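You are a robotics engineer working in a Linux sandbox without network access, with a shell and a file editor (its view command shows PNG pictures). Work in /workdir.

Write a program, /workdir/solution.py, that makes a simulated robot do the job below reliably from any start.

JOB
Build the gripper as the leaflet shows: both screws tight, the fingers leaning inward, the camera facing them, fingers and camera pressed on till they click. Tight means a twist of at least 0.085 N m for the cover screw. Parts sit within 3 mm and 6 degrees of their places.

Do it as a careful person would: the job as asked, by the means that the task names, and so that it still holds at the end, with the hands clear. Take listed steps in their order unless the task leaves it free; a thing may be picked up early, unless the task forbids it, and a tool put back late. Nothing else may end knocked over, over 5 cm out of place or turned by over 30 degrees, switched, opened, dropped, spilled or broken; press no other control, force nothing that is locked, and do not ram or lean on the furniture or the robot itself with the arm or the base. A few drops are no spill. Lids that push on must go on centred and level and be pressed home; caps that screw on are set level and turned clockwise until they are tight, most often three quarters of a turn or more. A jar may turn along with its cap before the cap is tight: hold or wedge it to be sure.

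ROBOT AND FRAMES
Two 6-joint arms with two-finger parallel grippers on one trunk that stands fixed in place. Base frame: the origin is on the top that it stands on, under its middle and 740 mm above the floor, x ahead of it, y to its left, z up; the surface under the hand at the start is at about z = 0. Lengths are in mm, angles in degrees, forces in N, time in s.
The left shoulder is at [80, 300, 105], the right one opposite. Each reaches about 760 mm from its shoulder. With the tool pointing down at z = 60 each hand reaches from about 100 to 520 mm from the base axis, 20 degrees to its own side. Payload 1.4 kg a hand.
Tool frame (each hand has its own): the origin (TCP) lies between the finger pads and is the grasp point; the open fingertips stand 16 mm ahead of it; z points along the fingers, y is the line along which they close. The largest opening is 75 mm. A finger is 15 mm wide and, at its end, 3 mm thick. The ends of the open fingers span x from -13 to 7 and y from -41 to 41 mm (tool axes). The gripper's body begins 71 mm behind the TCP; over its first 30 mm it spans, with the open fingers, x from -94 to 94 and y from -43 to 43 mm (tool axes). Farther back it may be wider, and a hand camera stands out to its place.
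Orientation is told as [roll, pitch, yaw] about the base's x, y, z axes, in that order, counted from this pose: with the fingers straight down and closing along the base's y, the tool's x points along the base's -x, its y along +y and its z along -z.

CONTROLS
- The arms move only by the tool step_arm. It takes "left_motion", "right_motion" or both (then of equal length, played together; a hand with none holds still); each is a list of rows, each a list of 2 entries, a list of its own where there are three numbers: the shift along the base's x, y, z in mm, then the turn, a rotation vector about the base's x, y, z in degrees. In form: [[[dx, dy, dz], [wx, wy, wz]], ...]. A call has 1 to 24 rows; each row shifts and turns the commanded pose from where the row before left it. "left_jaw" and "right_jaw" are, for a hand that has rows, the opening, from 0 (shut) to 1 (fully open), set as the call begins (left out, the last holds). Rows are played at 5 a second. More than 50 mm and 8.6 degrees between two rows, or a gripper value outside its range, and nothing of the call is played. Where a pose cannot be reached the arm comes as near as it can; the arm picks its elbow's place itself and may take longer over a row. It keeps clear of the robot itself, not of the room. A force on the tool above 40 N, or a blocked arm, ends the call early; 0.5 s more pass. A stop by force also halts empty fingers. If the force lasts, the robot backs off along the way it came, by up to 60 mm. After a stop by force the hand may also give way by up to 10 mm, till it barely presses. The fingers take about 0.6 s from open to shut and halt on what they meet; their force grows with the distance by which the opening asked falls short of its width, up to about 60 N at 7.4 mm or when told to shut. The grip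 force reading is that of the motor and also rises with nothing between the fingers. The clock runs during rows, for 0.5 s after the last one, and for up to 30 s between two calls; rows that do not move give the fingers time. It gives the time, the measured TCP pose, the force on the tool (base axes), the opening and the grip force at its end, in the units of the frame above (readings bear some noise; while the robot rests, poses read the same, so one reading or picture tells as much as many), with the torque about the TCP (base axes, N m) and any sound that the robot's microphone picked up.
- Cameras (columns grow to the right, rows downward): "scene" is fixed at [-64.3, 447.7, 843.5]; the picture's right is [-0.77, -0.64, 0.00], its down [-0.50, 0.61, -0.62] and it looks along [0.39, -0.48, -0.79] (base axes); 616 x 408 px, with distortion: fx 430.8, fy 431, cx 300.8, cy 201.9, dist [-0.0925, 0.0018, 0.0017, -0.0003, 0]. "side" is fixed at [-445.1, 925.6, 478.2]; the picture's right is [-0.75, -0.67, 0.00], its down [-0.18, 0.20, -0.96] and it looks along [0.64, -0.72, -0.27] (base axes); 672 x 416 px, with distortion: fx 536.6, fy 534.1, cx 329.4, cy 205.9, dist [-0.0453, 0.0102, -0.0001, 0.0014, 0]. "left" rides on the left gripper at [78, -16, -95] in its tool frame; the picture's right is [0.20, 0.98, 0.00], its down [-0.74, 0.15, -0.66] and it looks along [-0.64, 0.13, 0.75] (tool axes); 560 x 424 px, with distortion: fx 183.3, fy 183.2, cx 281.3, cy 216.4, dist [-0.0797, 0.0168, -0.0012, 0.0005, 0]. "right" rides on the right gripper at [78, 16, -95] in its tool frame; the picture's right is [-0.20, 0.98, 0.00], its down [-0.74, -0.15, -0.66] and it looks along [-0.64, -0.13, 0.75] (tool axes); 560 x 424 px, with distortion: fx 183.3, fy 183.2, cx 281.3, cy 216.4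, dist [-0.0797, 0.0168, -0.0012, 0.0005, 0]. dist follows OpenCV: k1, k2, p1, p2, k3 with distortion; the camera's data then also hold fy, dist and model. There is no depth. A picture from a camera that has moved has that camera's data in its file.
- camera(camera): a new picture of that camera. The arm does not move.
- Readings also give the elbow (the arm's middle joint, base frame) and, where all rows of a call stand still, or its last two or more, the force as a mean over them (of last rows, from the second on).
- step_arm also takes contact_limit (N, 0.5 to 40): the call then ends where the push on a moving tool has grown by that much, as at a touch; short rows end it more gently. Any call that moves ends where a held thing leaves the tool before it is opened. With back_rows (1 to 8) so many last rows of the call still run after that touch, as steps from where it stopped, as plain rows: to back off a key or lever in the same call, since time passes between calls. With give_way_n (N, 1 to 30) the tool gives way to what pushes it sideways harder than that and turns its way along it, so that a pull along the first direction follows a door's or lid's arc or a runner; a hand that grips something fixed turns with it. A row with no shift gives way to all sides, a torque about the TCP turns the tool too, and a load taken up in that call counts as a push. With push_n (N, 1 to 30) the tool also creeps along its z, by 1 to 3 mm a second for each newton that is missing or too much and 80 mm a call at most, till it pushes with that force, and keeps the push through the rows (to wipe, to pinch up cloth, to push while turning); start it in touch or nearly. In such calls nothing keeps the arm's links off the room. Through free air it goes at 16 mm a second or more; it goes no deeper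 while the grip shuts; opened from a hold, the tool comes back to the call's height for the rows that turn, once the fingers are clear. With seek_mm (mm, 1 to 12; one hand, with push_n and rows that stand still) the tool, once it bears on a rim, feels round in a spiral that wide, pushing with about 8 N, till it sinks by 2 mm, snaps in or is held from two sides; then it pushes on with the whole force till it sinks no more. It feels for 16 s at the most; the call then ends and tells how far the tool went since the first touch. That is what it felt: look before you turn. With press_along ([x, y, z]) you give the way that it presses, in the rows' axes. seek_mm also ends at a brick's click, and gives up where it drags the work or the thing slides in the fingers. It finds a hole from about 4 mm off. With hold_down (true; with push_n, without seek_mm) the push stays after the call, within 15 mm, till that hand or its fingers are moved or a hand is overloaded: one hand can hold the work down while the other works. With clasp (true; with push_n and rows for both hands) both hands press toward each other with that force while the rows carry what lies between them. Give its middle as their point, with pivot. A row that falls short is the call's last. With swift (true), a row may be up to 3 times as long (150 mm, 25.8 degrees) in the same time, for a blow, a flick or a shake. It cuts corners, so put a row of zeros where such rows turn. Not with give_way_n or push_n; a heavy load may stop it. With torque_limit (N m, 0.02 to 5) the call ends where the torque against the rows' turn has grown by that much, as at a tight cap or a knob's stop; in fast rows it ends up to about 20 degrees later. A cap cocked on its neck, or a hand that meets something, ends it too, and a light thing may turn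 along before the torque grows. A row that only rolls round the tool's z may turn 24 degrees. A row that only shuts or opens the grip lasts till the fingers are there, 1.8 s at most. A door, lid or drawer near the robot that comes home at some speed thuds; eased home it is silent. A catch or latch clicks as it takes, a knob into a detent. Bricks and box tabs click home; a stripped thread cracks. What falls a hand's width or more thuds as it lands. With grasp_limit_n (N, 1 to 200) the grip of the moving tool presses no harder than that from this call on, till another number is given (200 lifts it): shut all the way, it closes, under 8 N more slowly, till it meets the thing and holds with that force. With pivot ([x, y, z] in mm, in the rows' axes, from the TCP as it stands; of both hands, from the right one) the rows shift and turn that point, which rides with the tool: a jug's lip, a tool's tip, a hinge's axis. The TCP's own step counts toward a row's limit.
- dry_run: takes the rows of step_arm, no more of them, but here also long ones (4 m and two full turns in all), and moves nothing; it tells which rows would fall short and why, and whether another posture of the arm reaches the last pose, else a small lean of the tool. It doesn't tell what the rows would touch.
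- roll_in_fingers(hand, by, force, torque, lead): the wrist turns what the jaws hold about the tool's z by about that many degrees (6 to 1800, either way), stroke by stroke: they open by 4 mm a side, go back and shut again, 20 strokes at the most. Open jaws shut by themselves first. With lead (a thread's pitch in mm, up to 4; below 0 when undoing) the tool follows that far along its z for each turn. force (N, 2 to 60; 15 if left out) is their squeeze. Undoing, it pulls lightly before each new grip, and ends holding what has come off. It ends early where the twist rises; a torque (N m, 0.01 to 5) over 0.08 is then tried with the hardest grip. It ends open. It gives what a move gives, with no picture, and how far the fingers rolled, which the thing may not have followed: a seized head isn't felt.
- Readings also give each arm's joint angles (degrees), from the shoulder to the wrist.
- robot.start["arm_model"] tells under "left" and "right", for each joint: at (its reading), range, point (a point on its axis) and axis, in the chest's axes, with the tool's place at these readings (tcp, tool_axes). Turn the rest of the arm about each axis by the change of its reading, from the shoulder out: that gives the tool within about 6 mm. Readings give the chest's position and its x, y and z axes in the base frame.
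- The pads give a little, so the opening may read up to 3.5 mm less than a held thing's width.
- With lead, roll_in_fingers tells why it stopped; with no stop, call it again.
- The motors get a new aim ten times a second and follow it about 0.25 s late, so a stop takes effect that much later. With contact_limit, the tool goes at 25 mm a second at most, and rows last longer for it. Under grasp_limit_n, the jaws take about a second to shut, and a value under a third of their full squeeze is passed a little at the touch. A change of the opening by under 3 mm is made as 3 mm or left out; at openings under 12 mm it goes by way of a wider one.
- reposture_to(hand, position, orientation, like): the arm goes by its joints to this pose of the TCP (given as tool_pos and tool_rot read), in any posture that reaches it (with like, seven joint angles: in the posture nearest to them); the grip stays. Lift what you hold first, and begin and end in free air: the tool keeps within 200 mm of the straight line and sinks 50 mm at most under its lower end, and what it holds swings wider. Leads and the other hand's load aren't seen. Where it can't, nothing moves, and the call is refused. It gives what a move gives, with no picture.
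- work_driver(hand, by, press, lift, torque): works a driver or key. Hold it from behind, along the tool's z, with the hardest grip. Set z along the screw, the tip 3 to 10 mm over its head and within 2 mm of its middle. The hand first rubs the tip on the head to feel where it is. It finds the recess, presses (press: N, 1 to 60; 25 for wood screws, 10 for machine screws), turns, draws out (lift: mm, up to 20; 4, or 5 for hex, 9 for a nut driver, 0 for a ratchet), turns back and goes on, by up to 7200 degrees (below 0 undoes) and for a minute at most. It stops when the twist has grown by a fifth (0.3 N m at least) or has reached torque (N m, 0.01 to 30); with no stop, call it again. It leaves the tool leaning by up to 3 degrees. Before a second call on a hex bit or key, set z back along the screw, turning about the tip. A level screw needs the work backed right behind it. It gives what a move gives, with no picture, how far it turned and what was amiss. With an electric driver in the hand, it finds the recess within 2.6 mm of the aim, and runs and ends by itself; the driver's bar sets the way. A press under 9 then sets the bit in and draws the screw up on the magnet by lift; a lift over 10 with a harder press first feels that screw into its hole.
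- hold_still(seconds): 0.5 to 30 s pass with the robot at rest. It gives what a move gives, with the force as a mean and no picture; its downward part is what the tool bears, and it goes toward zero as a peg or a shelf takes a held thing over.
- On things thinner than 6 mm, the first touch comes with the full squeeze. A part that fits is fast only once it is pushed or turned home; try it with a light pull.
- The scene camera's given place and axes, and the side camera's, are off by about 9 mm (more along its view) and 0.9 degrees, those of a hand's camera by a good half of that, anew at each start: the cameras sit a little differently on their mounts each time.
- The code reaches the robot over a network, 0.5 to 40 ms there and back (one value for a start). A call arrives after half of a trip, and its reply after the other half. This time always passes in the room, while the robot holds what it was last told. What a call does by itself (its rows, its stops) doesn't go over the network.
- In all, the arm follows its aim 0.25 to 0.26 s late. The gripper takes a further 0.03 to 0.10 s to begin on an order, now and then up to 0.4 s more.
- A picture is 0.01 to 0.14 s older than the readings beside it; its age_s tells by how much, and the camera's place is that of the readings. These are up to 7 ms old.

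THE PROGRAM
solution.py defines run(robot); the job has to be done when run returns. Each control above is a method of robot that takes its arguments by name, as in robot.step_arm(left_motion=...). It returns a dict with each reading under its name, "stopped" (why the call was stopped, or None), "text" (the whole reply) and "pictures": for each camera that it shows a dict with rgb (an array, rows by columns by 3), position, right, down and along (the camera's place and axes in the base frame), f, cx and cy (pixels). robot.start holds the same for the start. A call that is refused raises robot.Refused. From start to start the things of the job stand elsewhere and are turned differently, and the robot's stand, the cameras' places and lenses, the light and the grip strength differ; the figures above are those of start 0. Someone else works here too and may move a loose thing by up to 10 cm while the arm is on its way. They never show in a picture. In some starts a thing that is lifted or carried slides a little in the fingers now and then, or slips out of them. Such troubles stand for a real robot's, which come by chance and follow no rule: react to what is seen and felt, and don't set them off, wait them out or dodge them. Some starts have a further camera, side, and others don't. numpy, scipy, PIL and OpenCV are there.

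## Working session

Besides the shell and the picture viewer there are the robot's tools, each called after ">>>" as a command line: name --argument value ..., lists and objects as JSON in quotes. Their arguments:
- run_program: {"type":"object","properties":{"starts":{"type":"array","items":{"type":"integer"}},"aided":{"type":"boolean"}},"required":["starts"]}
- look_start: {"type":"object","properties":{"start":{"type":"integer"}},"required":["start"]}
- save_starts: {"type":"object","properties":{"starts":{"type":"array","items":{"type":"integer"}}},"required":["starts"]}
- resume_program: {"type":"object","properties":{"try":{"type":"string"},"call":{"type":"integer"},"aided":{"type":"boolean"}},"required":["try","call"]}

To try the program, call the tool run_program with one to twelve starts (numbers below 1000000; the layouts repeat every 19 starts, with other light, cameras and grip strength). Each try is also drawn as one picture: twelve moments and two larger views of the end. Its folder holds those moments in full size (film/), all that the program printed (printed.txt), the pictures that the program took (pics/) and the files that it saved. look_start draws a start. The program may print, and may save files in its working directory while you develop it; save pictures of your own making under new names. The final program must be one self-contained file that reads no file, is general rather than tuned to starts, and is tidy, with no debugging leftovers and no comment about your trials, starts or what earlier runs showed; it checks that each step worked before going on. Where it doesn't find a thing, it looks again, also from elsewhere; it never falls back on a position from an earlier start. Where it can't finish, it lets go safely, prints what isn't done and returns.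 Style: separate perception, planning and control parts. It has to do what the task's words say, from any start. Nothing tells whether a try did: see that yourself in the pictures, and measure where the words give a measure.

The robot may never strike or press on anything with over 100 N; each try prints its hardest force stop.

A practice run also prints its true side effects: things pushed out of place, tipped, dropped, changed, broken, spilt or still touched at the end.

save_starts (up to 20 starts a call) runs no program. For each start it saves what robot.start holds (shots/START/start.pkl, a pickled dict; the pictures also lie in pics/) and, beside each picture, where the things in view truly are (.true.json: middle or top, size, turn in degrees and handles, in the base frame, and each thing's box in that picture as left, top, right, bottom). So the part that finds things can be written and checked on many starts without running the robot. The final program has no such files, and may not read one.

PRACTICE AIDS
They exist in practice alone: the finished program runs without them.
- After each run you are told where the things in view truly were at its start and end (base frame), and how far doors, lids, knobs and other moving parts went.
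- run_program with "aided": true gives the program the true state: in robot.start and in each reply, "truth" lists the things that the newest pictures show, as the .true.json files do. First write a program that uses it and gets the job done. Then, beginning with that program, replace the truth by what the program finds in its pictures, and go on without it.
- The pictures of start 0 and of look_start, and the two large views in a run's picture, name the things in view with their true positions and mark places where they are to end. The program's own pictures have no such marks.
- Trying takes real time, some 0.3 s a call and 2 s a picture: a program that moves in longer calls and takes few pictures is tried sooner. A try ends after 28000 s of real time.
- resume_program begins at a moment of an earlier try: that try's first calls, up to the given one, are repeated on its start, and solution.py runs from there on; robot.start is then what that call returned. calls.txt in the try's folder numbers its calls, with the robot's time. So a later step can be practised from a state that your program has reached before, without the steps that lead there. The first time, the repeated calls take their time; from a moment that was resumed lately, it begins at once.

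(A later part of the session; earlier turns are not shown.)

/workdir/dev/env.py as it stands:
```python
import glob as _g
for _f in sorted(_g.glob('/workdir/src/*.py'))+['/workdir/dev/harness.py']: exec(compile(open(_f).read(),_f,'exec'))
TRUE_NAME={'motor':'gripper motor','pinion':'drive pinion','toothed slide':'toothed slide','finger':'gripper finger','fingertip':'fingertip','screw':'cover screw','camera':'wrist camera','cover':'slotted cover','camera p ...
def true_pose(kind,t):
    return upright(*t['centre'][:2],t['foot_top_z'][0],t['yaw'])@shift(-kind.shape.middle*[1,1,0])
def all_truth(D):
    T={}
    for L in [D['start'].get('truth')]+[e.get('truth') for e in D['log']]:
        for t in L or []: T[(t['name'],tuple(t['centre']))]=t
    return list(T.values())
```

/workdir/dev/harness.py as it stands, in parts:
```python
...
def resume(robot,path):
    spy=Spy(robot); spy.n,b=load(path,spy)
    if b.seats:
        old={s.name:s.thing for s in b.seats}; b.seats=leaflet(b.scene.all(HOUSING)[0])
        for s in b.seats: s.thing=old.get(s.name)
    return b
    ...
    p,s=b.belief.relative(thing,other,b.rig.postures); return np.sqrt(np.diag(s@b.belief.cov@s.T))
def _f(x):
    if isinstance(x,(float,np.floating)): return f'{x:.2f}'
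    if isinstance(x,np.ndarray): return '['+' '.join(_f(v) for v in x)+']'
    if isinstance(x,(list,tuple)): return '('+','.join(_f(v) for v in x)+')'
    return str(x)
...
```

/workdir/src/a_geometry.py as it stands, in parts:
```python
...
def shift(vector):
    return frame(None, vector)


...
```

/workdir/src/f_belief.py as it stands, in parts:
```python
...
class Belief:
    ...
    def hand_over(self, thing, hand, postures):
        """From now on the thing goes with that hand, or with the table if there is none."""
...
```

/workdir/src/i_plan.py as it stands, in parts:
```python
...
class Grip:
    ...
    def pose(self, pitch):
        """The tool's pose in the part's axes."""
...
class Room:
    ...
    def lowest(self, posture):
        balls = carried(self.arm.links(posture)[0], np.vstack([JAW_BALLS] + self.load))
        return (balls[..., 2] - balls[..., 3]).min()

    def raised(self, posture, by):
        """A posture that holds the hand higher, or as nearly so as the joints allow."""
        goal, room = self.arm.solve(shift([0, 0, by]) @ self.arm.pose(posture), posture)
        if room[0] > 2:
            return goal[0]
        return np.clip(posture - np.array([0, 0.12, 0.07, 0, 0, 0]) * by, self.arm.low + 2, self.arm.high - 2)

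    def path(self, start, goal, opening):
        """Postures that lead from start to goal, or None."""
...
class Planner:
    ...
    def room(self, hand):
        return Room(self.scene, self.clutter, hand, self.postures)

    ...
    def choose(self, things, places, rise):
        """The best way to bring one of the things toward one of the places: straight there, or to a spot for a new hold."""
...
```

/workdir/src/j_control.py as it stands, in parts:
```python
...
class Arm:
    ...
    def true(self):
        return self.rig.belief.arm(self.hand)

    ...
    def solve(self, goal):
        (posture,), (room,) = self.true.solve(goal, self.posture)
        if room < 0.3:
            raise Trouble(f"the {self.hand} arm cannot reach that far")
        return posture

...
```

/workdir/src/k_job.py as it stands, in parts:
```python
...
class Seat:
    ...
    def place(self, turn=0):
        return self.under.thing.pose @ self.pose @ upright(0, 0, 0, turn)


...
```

>>> run_program --starts '[1,3,6]' --aided true

```text
start 1: the program ran to its end; ended at 1216 s after 777 calls; force stops 0; side effects: none; picture: runs/032_start1/film.png
truly, at the start (base frame, mm): gripper motor middle [226.0, 126.0, 19.0], turned -125.0 degrees; drive pinion middle [474.0, -42.0, 5.0], turned -14.0 degrees; toothed slide middle [355.0, 155.0, 14.0], turned 109.0 degrees; toothed slide middle [470.0, 203.0, 14.0], turned -128.0 degrees; slotted cover middle [274.0, 295.0, 8.0], turned -170.0 degrees; fingertip middle [223.0, 34.0, 12.0], turned -145.0 degrees; fingertip middle [430.0, -146.0, 12.0], turned -129.0 degrees; camera post middle [502.0, -229.0, 47.0], turned -91.0 degrees; cover screw middle [508.0, -104.0, 9.0], turned -31.0 degrees; cover screw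 middle [488.0, 25.0, 9.0], turned -18.0 degrees; gripper finger middle [394.0, -331.0, 30.0], turned 33.0 degrees; gripper finger middle [356.0, -112.0, 30.0], turned 120.0 degrees; wrist camera middle [294.0, -245.0, 17.0], turned 161.0 degrees; t-handle hex key middle [501.0, -276.0, 57.0], turned -91.0 degrees; tool holder middle [502.0, -214.0, 13.0], turned -91.0 degrees; parts bin middle [655.0, 370.0, 63.0], turned -90.0 degrees
truly, at the end (base frame, mm): gripper motor middle [380.0, 20.0, 43.0], turned 90.0 degrees; drive pinion middle [380.0, 20.0, 57.0], turned -5.0 degrees; toothed slide middle [388.0, 31.0, 66.0], turned 91.0 degrees; toothed slide middle [372.0, 8.0, 66.0], turned -90.0 degrees; slotted cover middle [380.0, 20.0, 71.0], turned 90.0 degrees; fingertip middle [380.0, 4.0, 125.0], turned 90.0 degrees; fingertip middle [380.0, 35.0, 125.0], turned -90.0 degrees; camera post middle [433.0, 20.0, 75.0], turned -90.0 degrees; cover screw middle [348.0, 20.0, 64.0], turned -172.0 degrees; cover screw middle [412.0, 20.0, 64.0], turned -87.0 degrees; gripper finger middle [380.0, 47.0, 98.0], turned 90.0 degrees; gripper finger middle [380.0, -8.0, 98.0], turned -90.0 degrees; wrist camera middle [429.0, 20.0, 124.0], turned -89.0 degrees; t-handle hex key middle [501.0, -276.0, 57.0], turned -91.0 degrees; tool holder middle [502.0, -214.0, 13.0], turned -91.0 degrees; parts bin middle [655.0, 370.0, 63.0], turned -90.0 degrees
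0, 0), firm=True) 0.78 0 False
over (0.84,0.95) False T[-0.2 -1.4 0.5 y-1 t0/0]
lifted [1.34 0.07 1.06 0.01 -0.06 -0.00] (0.85) 16.40 T[-0.6 -2.4 -0.1 y1 t0/0]
arrived (0.93,0.83,0.86) [0.97 0.91 23.67] 16.40 T[-0.4 -0.8 1.1 y0 t0/0]
tried (None,0.90,0.82) [0.00 0.00] [-3.08 2.14 -2.11] [-0.33 0.49 6.48]
pushed 20.00 [-3.45 3.81 -5.82] [-0.76 -0.01 19.81] ()
relaxed [-0.97 1.45 -0.22] [-0.50 -0.30 0.30]
left (0.95,0.96) [-0.13 -0.16 -0.34 -0.08 -0.01 0.16] T[-0.3 -1.4 0.8 y0 t0/1]
== secondfingertip: call 657, t=1054.8
camera post 0.69 right Grip(yaw=90, width=14, low=48, bite=18, flat=True, lip=0.0, at=(0, 0), firm=True) 0.90 0 False
over (None,0.81) False T[-1.1 1.6 0.3 y3 t0/0]
lifted [-0.12 1.03 0.54 0.41 0.07 -0.01] (0.73) 13.00 T[-1.1 1.6 0.1 y2 t1/0]
arrived (None,None) [0.58 -3.99 26.80] 13.00 T[-1.4 0.2 0.5 y1 t1/1]
tried (None,None) [0.00 0.00] [-0.73 1.30 19.48] [2.19 2.25 2.89]
tried (None,None) [-0.00 0.00] [-0.33 0.80 19.28] [1.83 1.99 3.05]
tried (None,None) [0.00 -0.00] [0.81 -2.11 19.41] [0.63 0.11 2.10]
tried (None,None) [0.33 0.44] [-0.22 0.92 19.18] [0.60 0.83 2.47]
tried (None,None) [-0.77 -0.14] [-0.03 1.00 18.34] [0.90 0.66 1.68]
tried (None,None) [0.80 -0.51] [-0.13 -0.71 19.38] [1.55 1.60 3.33]
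tried (None,None) [-0.29 1.06] [0.34 1.41 11.65] [1.25 1.35 0.35]
pushed 8.00 [0.28 0.76 -2.33] [-0.43 -0.42 7.02] ()
relaxed [-0.26 1.62 -0.37] [1.40 1.20 2.80]
left (None,0.80) [0.04 0.07 -0.15 0.05 0.02 -0.14] T[0.0 -0.1 0.4 y0 t0/0]
== camerapost: call 728, t=1128.5
camera 0.78 right Grip(yaw=180, width=32, low=14, bite=14, flat=True, lip=0.0, at=(0, -4), firm=True) 0.78 0 False
over (0.84,None) False T[55.5 57.0 0.0 y-3 t0/0]
inspect camera right (0.75,None)
inspect camera right (0.79,None)
inspect camera right (None,None)
camera: the camera is not where it was
hunt camera [292.12 -248.74 10.00] 3 ((0.69,(348.00,-191.00)))
camera 0.78 right Grip(yaw=180, width=32, low=14, bite=14, flat=True, lip=0.0, at=(0, -4), firm=True) 0.78 0 False
over (0.75,0.80) False T[-1.9 -0.6 -0.0 y0 t0/0]
lifted [-0.11 0.11 -0.26 -0.00 0.04 0.03] (0.73) 31.00 T[-1.7 -0.2 -0.7 y1 t0/0]
arrived (None,0.95,0.82) [0.88 -1.96 16.41] 31.00 T[0.6 -1.6 0.3 y1 t1/1]
tried (None,0.94,0.83) [0.00 0.00] [-0.18 0.78 2.70] [1.68 1.42 0.42]
  ! 772 {'heard': 'snap'}
pushed 25.50 [1.25 -2.38 -5.95] [-0.55 0.05 19.62] (snap)
relaxed [-0.77 -0.36 2.17] [-1.70 0.60 -1.00]
left (None,0.80) [-0.06 0.05 0.58 -0.00 0.05 0.39] T[0.6 -0.3 -0.9 y1 t0/0]
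== camera: call 776, t=1211.8

start 3: the program ran to its end; ended at 947 s after 511 calls; force stops 0; side effects: none; picture: runs/032_start3/film.png
truly, at the start (base frame, mm): gripper motor middle [249.0, 414.0, 19.0], turned -113.0 degrees; drive pinion middle [290.0, 217.0, 5.0], turned 26.0 degrees; toothed slide middle [233.0, 87.0, 14.0], turned 12.0 degrees; toothed slide middle [367.0, 253.0, 14.0], turned 103.0 degrees; slotted cover middle [465.0, 215.0, 8.0], turned -92.0 degrees; fingertip middle [308.0, 48.0, 12.0], turned 179.0 degrees; fingertip middle [379.0, -150.0, 12.0], turned -171.0 degrees; camera post middle [481.0, -234.0, 47.0], turned -93.0 degrees; cover screw middle [508.0, 259.0, 9.0], turned 104.0 degrees; cover screw middle [350.0, -296.0, 9.0], turned 83.0 degrees; gripper finger middle [212.0, 166.0, 30.0], turned 117.0 degrees; gripper finger middle [335.0, -81.0, 30.0], turned 128.0 degrees; wrist camera middle [508.0, -14.0, 17.0], turned 66.0 degrees; t-handle hex key middle [478.0, -281.0, 57.0], turned -93.0 degrees; tool holder middle [481.0, -219.0, 13.0], turned -93.0 degrees; parts bin middle [655.0, 420.0, 63.0], turned -90.0 degrees
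truly, at the end (base frame, mm): gripper motor middle [380.0, 70.0, 43.0], turned -90.0 degrees; drive pinion middle [379.0, 70.0, 57.0], turned 91.0 degrees; toothed slide middle [372.0, 57.0, 66.0], turned -90.0 degrees; toothed slide middle [388.0, 83.0, 66.0], turned 89.0 degrees; slotted cover middle [380.0, 70.0, 71.0], turned 90.0 degrees; fingertip middle [308.0, 48.0, 12.0], turned 179.0 degrees; fingertip middle [379.0, -150.0, 12.0], turned -171.0 degrees; camera post middle [481.0, -234.0, 47.0], turned -93.0 degrees; cover screw middle [412.0, 70.0, 64.0], turned -22.0 degrees; cover screw middle [348.0, 70.0, 64.0], turned -47.0 degrees; gripper finger middle [380.0, 41.0, 98.0], turned -90.0 degrees; gripper finger middle [288.0, -33.0, 8.0], turned -42.0 degrees; wrist camera middle [508.0, -14.0, 17.0], turned 66.0 degrees; t-handle hex key middle [478.0, -281.0, 57.0], turned -93.0 degrees; tool holder middle [481.0, -219.0, 13.0], turned -93.0 degrees; parts bin middle [655.0, 420.0, 63.0], turned -90.0 degrees
3 0.03 -0.08 0.15] T[-0.4 -1.2 0.2 y-0 t0/0]
== firstfinger: call 510, t=915.1
second finger -0.08 left Grip(yaw=0, width=10, low=48.5, bite=11, flat=True, lip=0.0, at=(-19, 0), firm=False) 0.21 None [237.00 -40.00 0.00 0.00 0.00 0.00]
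second finger: no hand can take it there
second finger -0.08 left Grip(yaw=0, width=10, low=48.5, bite=11, flat=True, lip=0.0, at=(-19, 0), firm=False) 0.21 None [237.00 -40.00 0.00 0.00 0.00 0.00]
second finger: no hand can take it there
second finger -0.08 left Grip(yaw=0, width=10, low=48.5, bite=11, flat=True, lip=0.0, at=(-19, 0), firm=False) 0.21 None [237.00 -40.00 0.00 0.00 0.00 0.00]
second finger: no hand can take it there
second finger -0.08 left Grip(yaw=0, width=10, low=48.5, bite=11, flat=True, lip=0.0, at=(-19, 0), firm=False) 0.21 None [237.00 -40.00 0.00 0.00 0.00 0.00]
second finger: no hand can take it there
second finger -0.08 left Grip(yaw=0, width=10, low=48.5, bite=11, flat=True, lip=0.0, at=(-19, 0), firm=False) 0.21 None [237.00 -40.00 0.00 0.00 0.00 0.00]
second finger: no hand can take it there
second finger -0.08 left Grip(yaw=0, width=10, low=48.5, bite=11, flat=True, lip=0.0, at=(-19, 0), firm=False) 0.21 None [237.00 -40.00 0.00 0.00 0.00 0.00]
second finger: no hand can take it there
second finger -0.08 left Grip(yaw=0, width=10, low=48.5, bite=11, flat=True, lip=0.0, at=(-19, 0), firm=False) 0.21 None [237.00 -40.00 0.00 0.00 0.00 0.00]
second finger: no hand can take it there
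second finger -0.08 left Grip(yaw=0, width=10, low=48.5, bite=11, flat=True, lip=0.0, at=(-19, 0), firm=False) 0.21 None [237.00 -40.00 0.00 0.00 0.00 0.00]
second finger: no hand can take it there
second finger -0.08 left Grip(yaw=0, width=10, low=48.5, bite=11, flat=True, lip=0.0, at=(-19, 0), firm=False) 0.21 None [237.00 -40.00 0.00 0.00 0.00 0.00]
second finger: no hand can take it there
second finger -0.08 left Grip(yaw=0, width=10, low=48.5, bite=11, flat=True, lip=0.0, at=(-19, 0), firm=False) 0.21 None [237.00 -40.00 0.00 0.00 0.00 0.00]
second finger: no hand can take it there
second finger -0.08 left Grip(yaw=0, width=10, low=48.5, bite=11, flat=True, lip=0.0, at=(-19, 0), firm=False) 0.21 None [237.00 -40.00 0.00 0.00 0.00 0.00]
second finger: no hand can take it there
second finger -0.08 left Grip(yaw=0, width=10, low=48.5, bite=11, flat=True, lip=0.0, at=(-19, 0), firm=False) 0.21 None [237.00 -40.00 0.00 0.00 0.00 0.00]
second finger: no hand can take it there
FAILED the second finger could not be fitted

start 6: the program ran to its end; ended at 965 s after 485 calls; force stops 0; side effects: grip finger1 is still touched; picture: runs/032_start6/film.png
truly, at the start (base frame, mm): gripper motor middle [322.0, 78.0, 19.0], turned -133.0 degrees; drive pinion middle [323.0, 359.0, 5.0], turned 151.0 degrees; toothed slide middle [189.0, 211.0, 14.0], turned 141.0 degrees; toothed slide middle [274.0, 431.0, 14.0], turned -11.0 degrees; slotted cover middle [351.0, 216.0, 8.0], turned 76.0 degrees; fingertip middle [179.0, -257.0, 12.0], turned -5.0 degrees; fingertip middle [233.0, -141.0, 12.0], turned 83.0 degrees; camera post middle [359.0, -148.0, 47.0], turned -99.0 degrees; cover screw middle [156.0, 43.0, 9.0], turned 152.0 degrees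; gripper finger middle [106.0, -79.0, 30.0], turned 27.0 degrees; gripper finger middle [-42.0, -155.0, 30.0], turned -156.0 degrees; wrist camera middle [191.0, -78.0, 17.0], turned -101.0 degrees; t-handle hex key middle [352.0, -195.0, 57.0], turned -99.0 degrees; filament spool middle [515.0, -400.0, 31.0], turned -71.0 degrees; parts bin middle [505.0, 420.0, 63.0], turned -90.0 degrees; tool holder middle [362.0, -133.0, 13.0], turned -99.0 degrees
truly, at the end (base frame, mm): gripper motor middle [230.0, 70.0, 43.0], turned 90.0 degrees; drive pinion middle [230.0, 70.0, 57.0], turned -177.0 degrees; toothed slide middle [238.0, 84.0, 66.0], turned 90.0 degrees; toothed slide middle [223.0, 57.0, 66.0], turned -90.0 degrees; slotted cover middle [230.0, 70.0, 71.0], turned -90.0 degrees; fingertip middle [179.0, -257.0, 12.0], turned -5.0 degrees; fingertip middle [233.0, -141.0, 12.0], turned 83.0 degrees; camera post middle [359.0, -148.0, 47.0], turned -99.0 degrees; cover screw middle [198.0, 70.0, 64.0], turned -67.0 degrees; cover screw middle [262.0, 70.0, 64.0], turned 27.0 degrees; gripper finger middle [106.0, -79.0, 30.0], turned 27.0 degrees; gripper finger middle [287.0, -361.0, 193.0], turned 166.0 degrees; wrist camera middle [191.0, -78.0, 17.0], turned -101.0 degrees; t-handle hex key middle [352.0, -195.0, 57.0], turned -99.0 degrees; filament spool middle [515.0, -400.0, 31.0], turned -71.0 degrees; parts bin middle [505.0, 420.0, 63.0], turned -90.0 degrees
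left hand): the torque grew by the amount asked; the commanded pose is now the measured one', 'stopped in row 15 (left hand)': 'the torque grew by the amount asked; the commanded pose is now the measured one'}
twists 18 (0.23,0.12,0.19,0.22)
turned left 24 2205.00 0.18 ()
tight (0.95,0.83) -0.42 T[-0.6 -0.3 0.9 y0 t0/0]
== firstscrew: call 321, t=607.1
second screw 0.88 left Grip(yaw=255, width=9.9, low=12.8, bite=5, flat=False, lip=0, at=(0, 0), firm=True) 0.88 1 False
inspect screw right (0.73,None)
inspect screw left (0.73,0.82)
second screw: no clear way for the left arm
second screw 0.71 left Grip(yaw=285, width=9.9, low=12.8, bite=5, flat=False, lip=0, at=(0, 0), firm=True) 0.80 0 False
inspect screw left (0.71,0.86)
inspect screw right (0.81,None)
inspect screw left (0.90,None)
over (0.90,0.74) True T[-1.1 -0.8 -0.1 y0 t0/0]
lifted [0.02 -0.07 -0.12 0.04 0.01 -0.04] (None) 8.40 T[-0.6 -1.0 0.4 y0 t0/0]
arrived (0.92,None) [1.06 -1.05 18.41] 8.40 T[-0.5 -0.2 1.1 y0 t1/0]
tried (0.88,0.68) [0.00 0.00] [0.36 -0.35 -0.89] [-0.10 -0.47 2.09]
pushed 4.00 [-0.24 -0.71 -1.16] [-0.38 0.59 2.86] ()
relaxed [0.15 -0.69 -0.86] [-0.40 1.50 -2.80]
left (0.89,0.70) [-0.15 0.06 -0.81 -0.03 -0.03 -0.01] T[-0.7 -0.4 1.3 y0 t0/0]
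  ! 449 {'stopped': 'stopped in row 20 (left hand): the torque grew by the amount asked; the commanded pose is now the measured one', 'stopped in row 20 (left hand)': 'the torque grew by the amount asked; the commanded pose is now the measured one'}
twists 23 (0.24,0.34,0.40,0.41)
turned left 24 2212.50 0.38 ()
tight (0.93,0.88) -0.68 T[-0.5 -0.3 1.2 y0 t0/0]
== secondscrew: call 457, t=900.0
first finger 0.97 right Grip(yaw=180, width=22.1, low=4, bite=14, flat=True, lip=0.0, at=(0, 0), firm=True) 0.97 0 False
over (None,0.72) False T[0.3 0.1 0.0 y-1 t0/0]
lifted [-1.07 0.01 -0.01 -0.00 -0.11 -0.00] (None) 21.40 T[0.4 -1.0 -0.3 y-0 t0/0]
first finger: no clear way for the right arm
first finger: no clear way for the right arm
first finger: no clear way for the right arm
first finger: no clear way for the right arm
first finger: no clear way for the right arm
first finger: no clear way for the right arm
first finger: no clear way for the right arm
first finger: no clear way for the right arm
first finger: no clear way for the right arm
first finger: no clear way for the right arm
first finger: no clear way for the right arm
first finger: no clear way for the right arm
FAILED the first finger could not be fitted
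no clear way for the right arm
```

View /workdir/runs/032_start1/film.png

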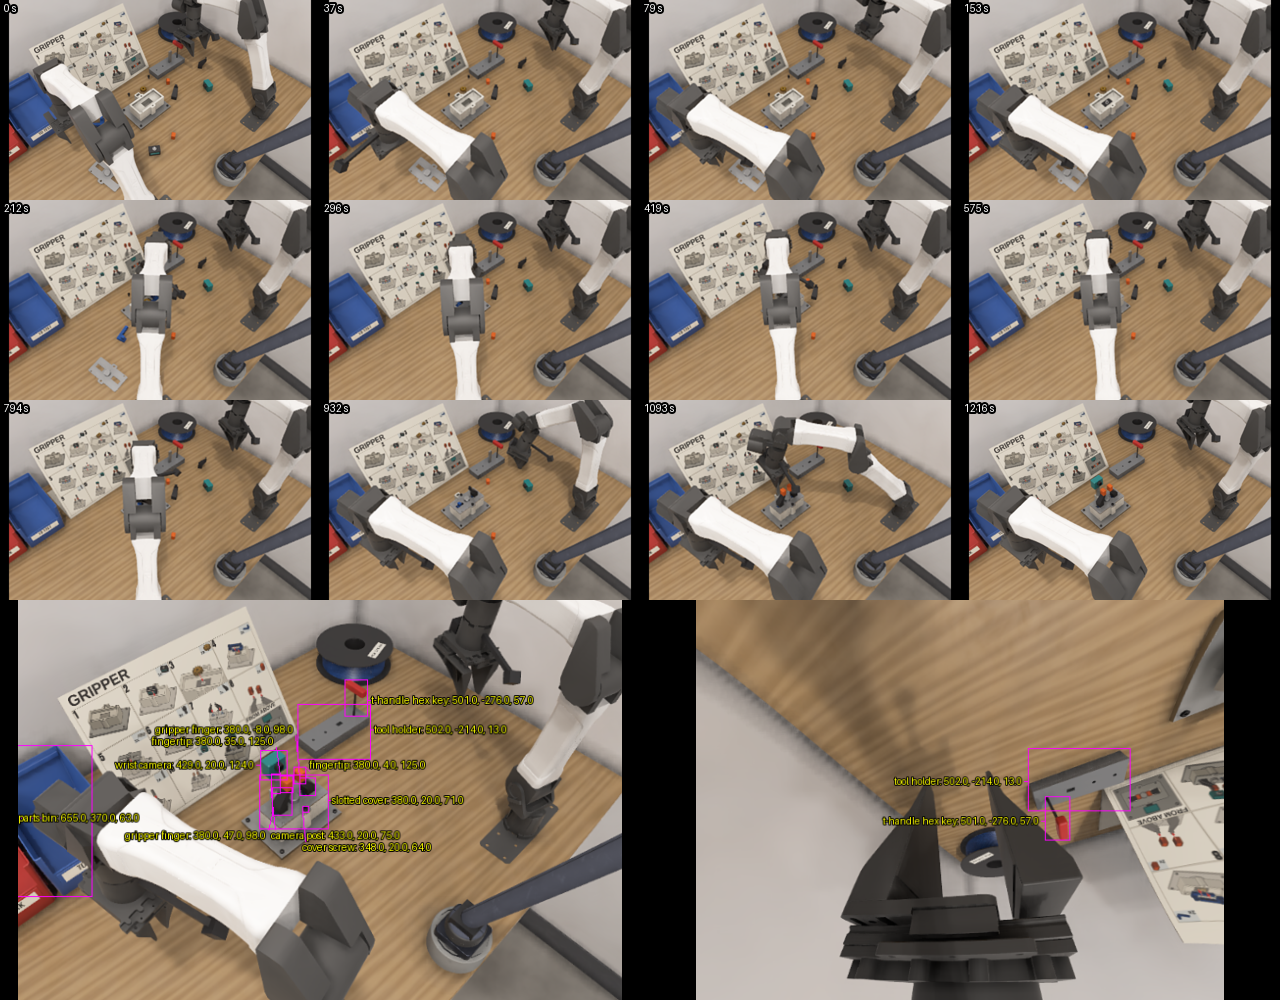

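```bash
cd /workdir/runs; sed -i 's/^def _f(x):/def _f(x):\n    if isinstance(x,Grip): return f"G({x.yaw},w{x.width},lip{x.lip:.0f})"/' ../dev/harness.py; sed -n '/== cover/,/== secondfinger:/p' 032_start1/printed.txt | cut -c1-140; echo; sed -n '/== secondscrew/,/== firstfinger/p' 032_start3/printed.txt | cut -c1-200
```

```text
== cover: call 203, t=310.2
first screw 0.90 left Grip(yaw=300, width=9.9, low=12.8, bite=5, flat=False, lip=0, at=(0, 0), firm=True) 0.90 2 False
over (0.77,0.89) False T[-0.0 0.2 0.0 y0 t0/0]
lifted [0.56 -0.82 1.12 -0.24 -0.14 0.73] (0.85) 8.40 T[-1.1 -0.1 -0.7 y0 t0/0]
arrived (0.86,0.79) [-0.32 2.04 17.16] 8.40 T[0.3 -0.2 0.3 y0 t0/0]
tried (0.87,0.80) [0.00 0.00] [0.42 1.32 -0.36] [2.17 -1.69 3.17]
pushed 4.00 [0.16 0.74 -0.88] [0.51 -0.08 4.32] ()
relaxed [0.43 1.09 -0.46] [1.70 0.00 1.00]
left (0.80,0.83) [-0.00 0.02 -0.07 0.02 -0.01 0.00] T[0.1 -0.3 0.6 y0 t0/0]
  ! 363 {'stopped': 'stopped in row 14 (left hand): the torque grew by the amount asked; the commanded pose is now the measured one', 'stopp
  ! 371 {'stopped': 'stopped in row 3 (left hand): the torque grew by the amount asked; the commanded pose is now the measured one', 'stoppe
twists 5 (0.26,0.25,0.24,0.34)
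turned left 15 2235.00 0.28 ()
tight (0.96,0.74) -0.22 T[0.1 -0.2 0.7 y0 t0/0]
== firstscrew: call 379, t=604.3
second screw 0.97 right Grip(yaw=75, width=9.9, low=12.8, bite=5, flat=False, lip=0, at=(0, 0), firm=True) 0.97 0 False
over (0.87,0.77) False T[0.2 0.3 0.0 y0 t0/0]
lifted [-0.46 -1.86 -0.14 -0.20 0.05 -0.41] (0.75) 8.40 T[0.6 1.2 -0.1 y0 t1/1]
arrived (0.93,0.76) [-1.27 1.52 18.25] 8.40 T[0.6 -0.7 0.2 y0 t0/0]
tried (0.93,None) [0.00 0.00] [-0.46 0.27 0.01] [1.98 1.86 2.95]
pushed 4.00 [-0.54 0.04 -0.61] [-1.00 -1.21 2.30] ()
relaxed [-0.19 0.69 0.09] [-1.40 -0.50 -1.20]
left (0.95,0.75) [-0.15 0.05 -0.21 0.03 -0.04 0.00] T[0.0 -0.5 0.7 y0 t0/0]
  ! 501 {'stopped': 'stopped in row 18 (left hand): the torque grew by the amount asked; the commanded pose is now the measured one', 'stopp
twists 21 (0.22,0.39,0.36,0.47)
turned left 24 2197.50 0.41 ()
tight (0.93,0.93) -0.54 T[0.2 -0.4 1.0 y0 t0/0]
== secondscrew: call 509, t=852.4
first finger 0.97 right Grip(yaw=180, width=22.1, low=4, bite=14, flat=True, lip=0.0, at=(0, 0), firm=True) 0.97 0 False
over (0.93,0.78) False T[0.1 -1.0 0.0 y0 t0/0]
lifted [-0.04 0.01 -0.18 0.12 -0.10 0.01] (0.78) 21.20 T[-0.2 0.6 -0.5 y0 t0/0]
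arrived (0.94,None,None) [-0.59 2.25 24.89] 21.20 T[-0.4 -0.4 0.7 y0 t1/0]
tried (0.93,None,None) [0.00 0.00] [0.78 -0.04 9.67] [0.33 0.19 2.90]
tried (0.93,None,None) [-0.00 0.00] [-0.20 0.98 10.38] [0.67 1.36 3.61]
tried (0.94,None,None) [0.00 -0.00] [-0.48 -0.18 9.96] [0.16 0.15 2.70]
tried (0.92,None,None) [0.33 0.44] [-0.51 0.35 10.32] [1.56 1.32 3.56]
tried (0.93,None,None) [-0.77 -0.14] [0.09 0.10 6.43] [0.97 0.93 0.63]
  ! 561 {'heard': 'snap'}
pushed 21.25 [-0.18 -1.03 -4.12] [-0.47 -0.35 15.57] (snap)
relaxed [0.27 -0.42 -0.88] [1.40 1.30 2.50]
inspect finger right (0.92,0.84)
left (0.92,0.84) [0.22 -0.15 -1.05 0.11 -0.02 0.17] T[0.2 -0.7 0.6 y-0 t0/0]
== firstfinger: call 567, t=924.5
second finger 0.90 right Grip(yaw=0, width=22.1, low=4, bite=14, flat=True, lip=0.0, at=(0, 0), firm=True) 0.90 0 False
over (0.75,0.81) False T[-0.8 0.9 -0.0 y1 t0/0]
lifted [1.13 0.03 0.34 -0.03 -0.26 -0.04] (0.69) 21.40 T[-0.9 -0.5 -0.4 y-0 t0/0]
arrived (None,None,0.69) [0.37 2.38 22.78] 21.40 T[-1.1 -0.4 0.9 y0 t0/0]
tried (None,None,0.66) [0.00 0.00] [0.02 -0.55 3.16] [1.04 1.20 0.36]
  ! 593 {'heard': 'snap'}
pushed 21.25 [-0.48 0.56 -4.00] [-1.08 -0.64 14.80] (snap)
relaxed [0.91 -1.09 -0.55] [-1.40 -1.10 0.00]
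left (0.93,0.82) [-0.02 -0.32 -0.30 0.19 -0.08 0.05] T[-0.0 0.1 1.1 y0 t0/0]
== secondfinger: call 597, t=966.0

== secondscrew: call 428, t=799.1
first finger 0.90 right Grip(yaw=180, width=22.1, low=4, bite=14, flat=True, lip=0.0, at=(0, 0), firm=True) 0.90 0 False
over (0.92,0.82) False T[-1.9 -0.8 0.0 y-0 t0/0]
  ! 442 {'stopped': 'stopped in row 8 (right hand): the held thing left the tool; the commanded pose is now the measured one', 'stopped in row 8 (right hand)': 'the held thing left the tool; the comma
first finger: the right arm fell short: stopped in row 8 (right hand): the held thing left the tool; the commanded pose is now the measured one
first finger: the finger slipped out of the fingers
hunt finger [331.84 -75.83 10.00] 3 ((0.11,(305.00,-46.00)),(0.22,(105.00,-222.00)),(0.14,(606.00,4.00)),(0.00,None),(0.04,(589.00,-306.00)),(0.00,None),(0.08,(582.00,-382.00)),(0.06,(460.00,-292.00))
first finger 0.36 right Grip(yaw=0, width=22.1, low=4, bite=14, flat=True, lip=0.0, at=(0, 0), firm=True) 0.90 None [237.00 -40.00 0.00 0.00 0.00 0.00]
over (0.83,0.81) False T[-0.3 -0.7 0.0 y1 t0/0]
lifted [0.99 0.04 -0.13 -0.08 0.18 -0.01] (0.69) 21.30 T[0.0 -0.5 0.6 y1 t0/0]
set down [0.03 -0.05 0.72 0.03 -0.01 -0.12] [0.50 0.58 6.01]
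first finger 0.97 left Grip(yaw=0, width=22.1, low=4, bite=14, flat=True, lip=0.0, at=(0, 0), firm=True) 0.97 0 False
over (0.80,0.80) False T[-0.9 -0.1 -0.0 y0 t0/0]
lifted [0.74 -0.14 1.77 0.08 -0.34 0.07] (0.69) 21.30 T[-1.1 -0.1 0.1 y0 t0/0]
arrived (0.92,0.76,0.72) [1.03 -0.76 21.66] 21.30 T[0.0 -2.0 -0.7 y-0 t0/0]
tried (0.93,0.87,0.71) [0.00 0.00] [0.81 1.16 11.30] [0.03 -0.58 3.47]
tried (0.92,0.85,0.71) [-0.00 0.00] [0.26 0.53 10.55] [0.84 -0.59 2.82]
tried (0.94,0.87,0.69) [0.00 -0.00] [-0.04 -0.35 3.84] [0.63 -0.51 0.31]
  ! 506 {'heard': 'snap'}
pushed 21.25 [1.12 -1.47 -3.29] [0.27 0.26 15.86] (snap)
relaxed [0.38 -0.60 -0.20] [0.50 -0.40 1.40]
left (0.95,0.86) [-0.04 -0.10 -0.33 0.03 -0.08 0.15] T[-0.4 -1.2 0.2 y-0 t0/0]
== firstfinger: call 510, t=915.1
```

```bash
cd /workdir
cd dev; cat > t15.py <<'EOF'
from ev import *
b=resume(type('R',(),dict(start=None,Refused=None)),'/workdir/runs/032_start6/ck_secondscrew.pkl'); S=b.scene; P=b.planner
seat=b.seats[7]; things=S.all(FINGER)
m=P.choose(things,[seat.place(0)],24); arm=b.arms['right']; b.rig.postures['left']=PARKED
q=arm.true.solve(shift([0,0,30])@m.thing.pose@m.hold.pose)[0][0]; b.rig.postures['right']=q
S.belief.hand_over(m.thing,'right',b.rig.postures)
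g=arm.true.solve(seat.place(0)@shift([0,0,24])@m.hold.pose)[0][0]
R=P.room('right'); print(q,g,arm.true.low,arm.true.high)
for e in (q,g): print([ (R.gap(R.raised(e,by) if by else e,21,True)[0].round(), R.lowest(R.raised(e,by)).round()) for by in (0,25,60,100,150)])
for L in (HIGHER,HIGH,FAR):
    Q=np.linspace(np.r_[q[0],L,q[5]],np.r_[g[0],L,g[5]],12); print(R.gap(Q,21,True).round())
t=time.time(); print(R.path(q,g,21),time.time()-t)
EOF
python t15.py; grep -n "" /workdir/runs/032_start3/calls.txt | sed -n '440,443p' | cut -c1-250
```

```text
[121.87 -21.58 136.5   64.59 100.16  97.78] [ 63.19  22.72  78.27  69.96  85.45 -25.41] [-148.  -88.   20.  -88.    2. -118.] [173. 118. 175.  88. 178. 118.]
[(np.float64(-3.0), np.float64(-3.0)), (np.float64(22.0), np.float64(22.0)), (np.float64(25.0), np.float64(57.0)), (np.float64(31.0), np.float64(71.0)), (np.float64(40.0), np.float64(115.0))]
[(np.float64(-8.0), np.float64(60.0)), (np.float64(4.0), np.float64(85.0)), (np.float64(39.0), np.float64(120.0)), (np.float64(78.0), np.float64(171.0)), (np.float64(76.0), np.float64(231.0))]
[-33. -48. -59. -67. -73. -60. -38. -16.   6.  28.  51.  66.]
[-33. -60. -78. -89. -90. -64. -44. -21.  11.  36.  60.  67.]
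[-33. -57. -69. -77. -83. -63. -57. -42.   6.  35.  55.  55.]
None 0.41548657417297363
440:440 812.7 s camera
441:441 814.3 s step_arm
442:442 816.4 s step_arm
443:443 817.3 s step_arm
```

```bash
cd /workdir; ls -la; wc -l src/*.py dev/*.py; ls runs | tail -20
```

```text
total 44
drwxr-xr-x  8 agent agent 4096 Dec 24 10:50 .
drwxr-xr-x 22 root  root  4096 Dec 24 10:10 ..
drwxr-xr-x  3 agent agent 4096 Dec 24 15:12 dev
drwxr-xr-x  2 agent agent 4096 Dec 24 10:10 pics
drwxr-xr-x 55 agent agent 4096 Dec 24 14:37 runs
drwxr-xr-x 21 agent agent 4096 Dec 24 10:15 shots
-rw-r--r--  1 agent agent  567 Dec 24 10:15 show_true.py
-rw-r--r--  1 agent agent  185 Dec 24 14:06 solution.py
drwxr-xr-x  2 agent agent 4096 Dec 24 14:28 src
drwxr-xr-x  3 agent agent 4096 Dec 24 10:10 start0
   104 src/a_geometry.py
   127 src/b_shape.py
   154 src/c_parts.py
   155 src/d_arm.py
   243 src/e_vision.py
   204 src/f_belief.py
   256 src/g_scene.py
    53 src/h_clutter.py
   301 src/i_plan.py
   219 src/j_control.py
   390 src/k_job.py
    51 dev/batch.py
     8 dev/batch2.py
    15 dev/col.py
    32 dev/collect.py
    26 dev/cov.py
     9 dev/d1.py
    10 dev/env.py
    29 dev/ev.py
    49 dev/exp.py
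    49 dev/exp_old.py
    28 dev/f1.py
    16 dev/f2.py
    69 dev/fing.py
   114 dev/fitlib.py
    86 dev/harness.py
    11 dev/lay.py
    15 dev/lay2.py
     9 dev/leaf.py
   148 dev/lib0.py
     9 dev/m2.py
     6 dev/m3.py
    72 dev/models.py
    31 dev/mont.py
    22 dev/pl.py
     8 dev/t1.py
     7 dev/t10.py
    11 dev/t11.py
    20 dev/t12.py
     6 dev/t13.py
    14 dev/t14.py
    12 dev/t15.py
    34 dev/t2.py
    23 dev/t3.py
    31 dev/t4.py
    24 dev/t5.py
    14 dev/t6.py
     7 dev/t7.py
    17 dev/t8.py
     5 dev/t9.py
    10 dev/tc.py
    11 dev/tcl.py
    24 dev/ts.py
    12 dev/ts2.py
  3410 total
029_start3
029_start4
029_start5
029_start6
029_start7
029_start8
029_start9
030_start10
030_start11
030_start12
030_start13
030_start14
030_start15
030_start16
030_start17
030_start18
031_start1
032_start1
032_start3
032_start6
```

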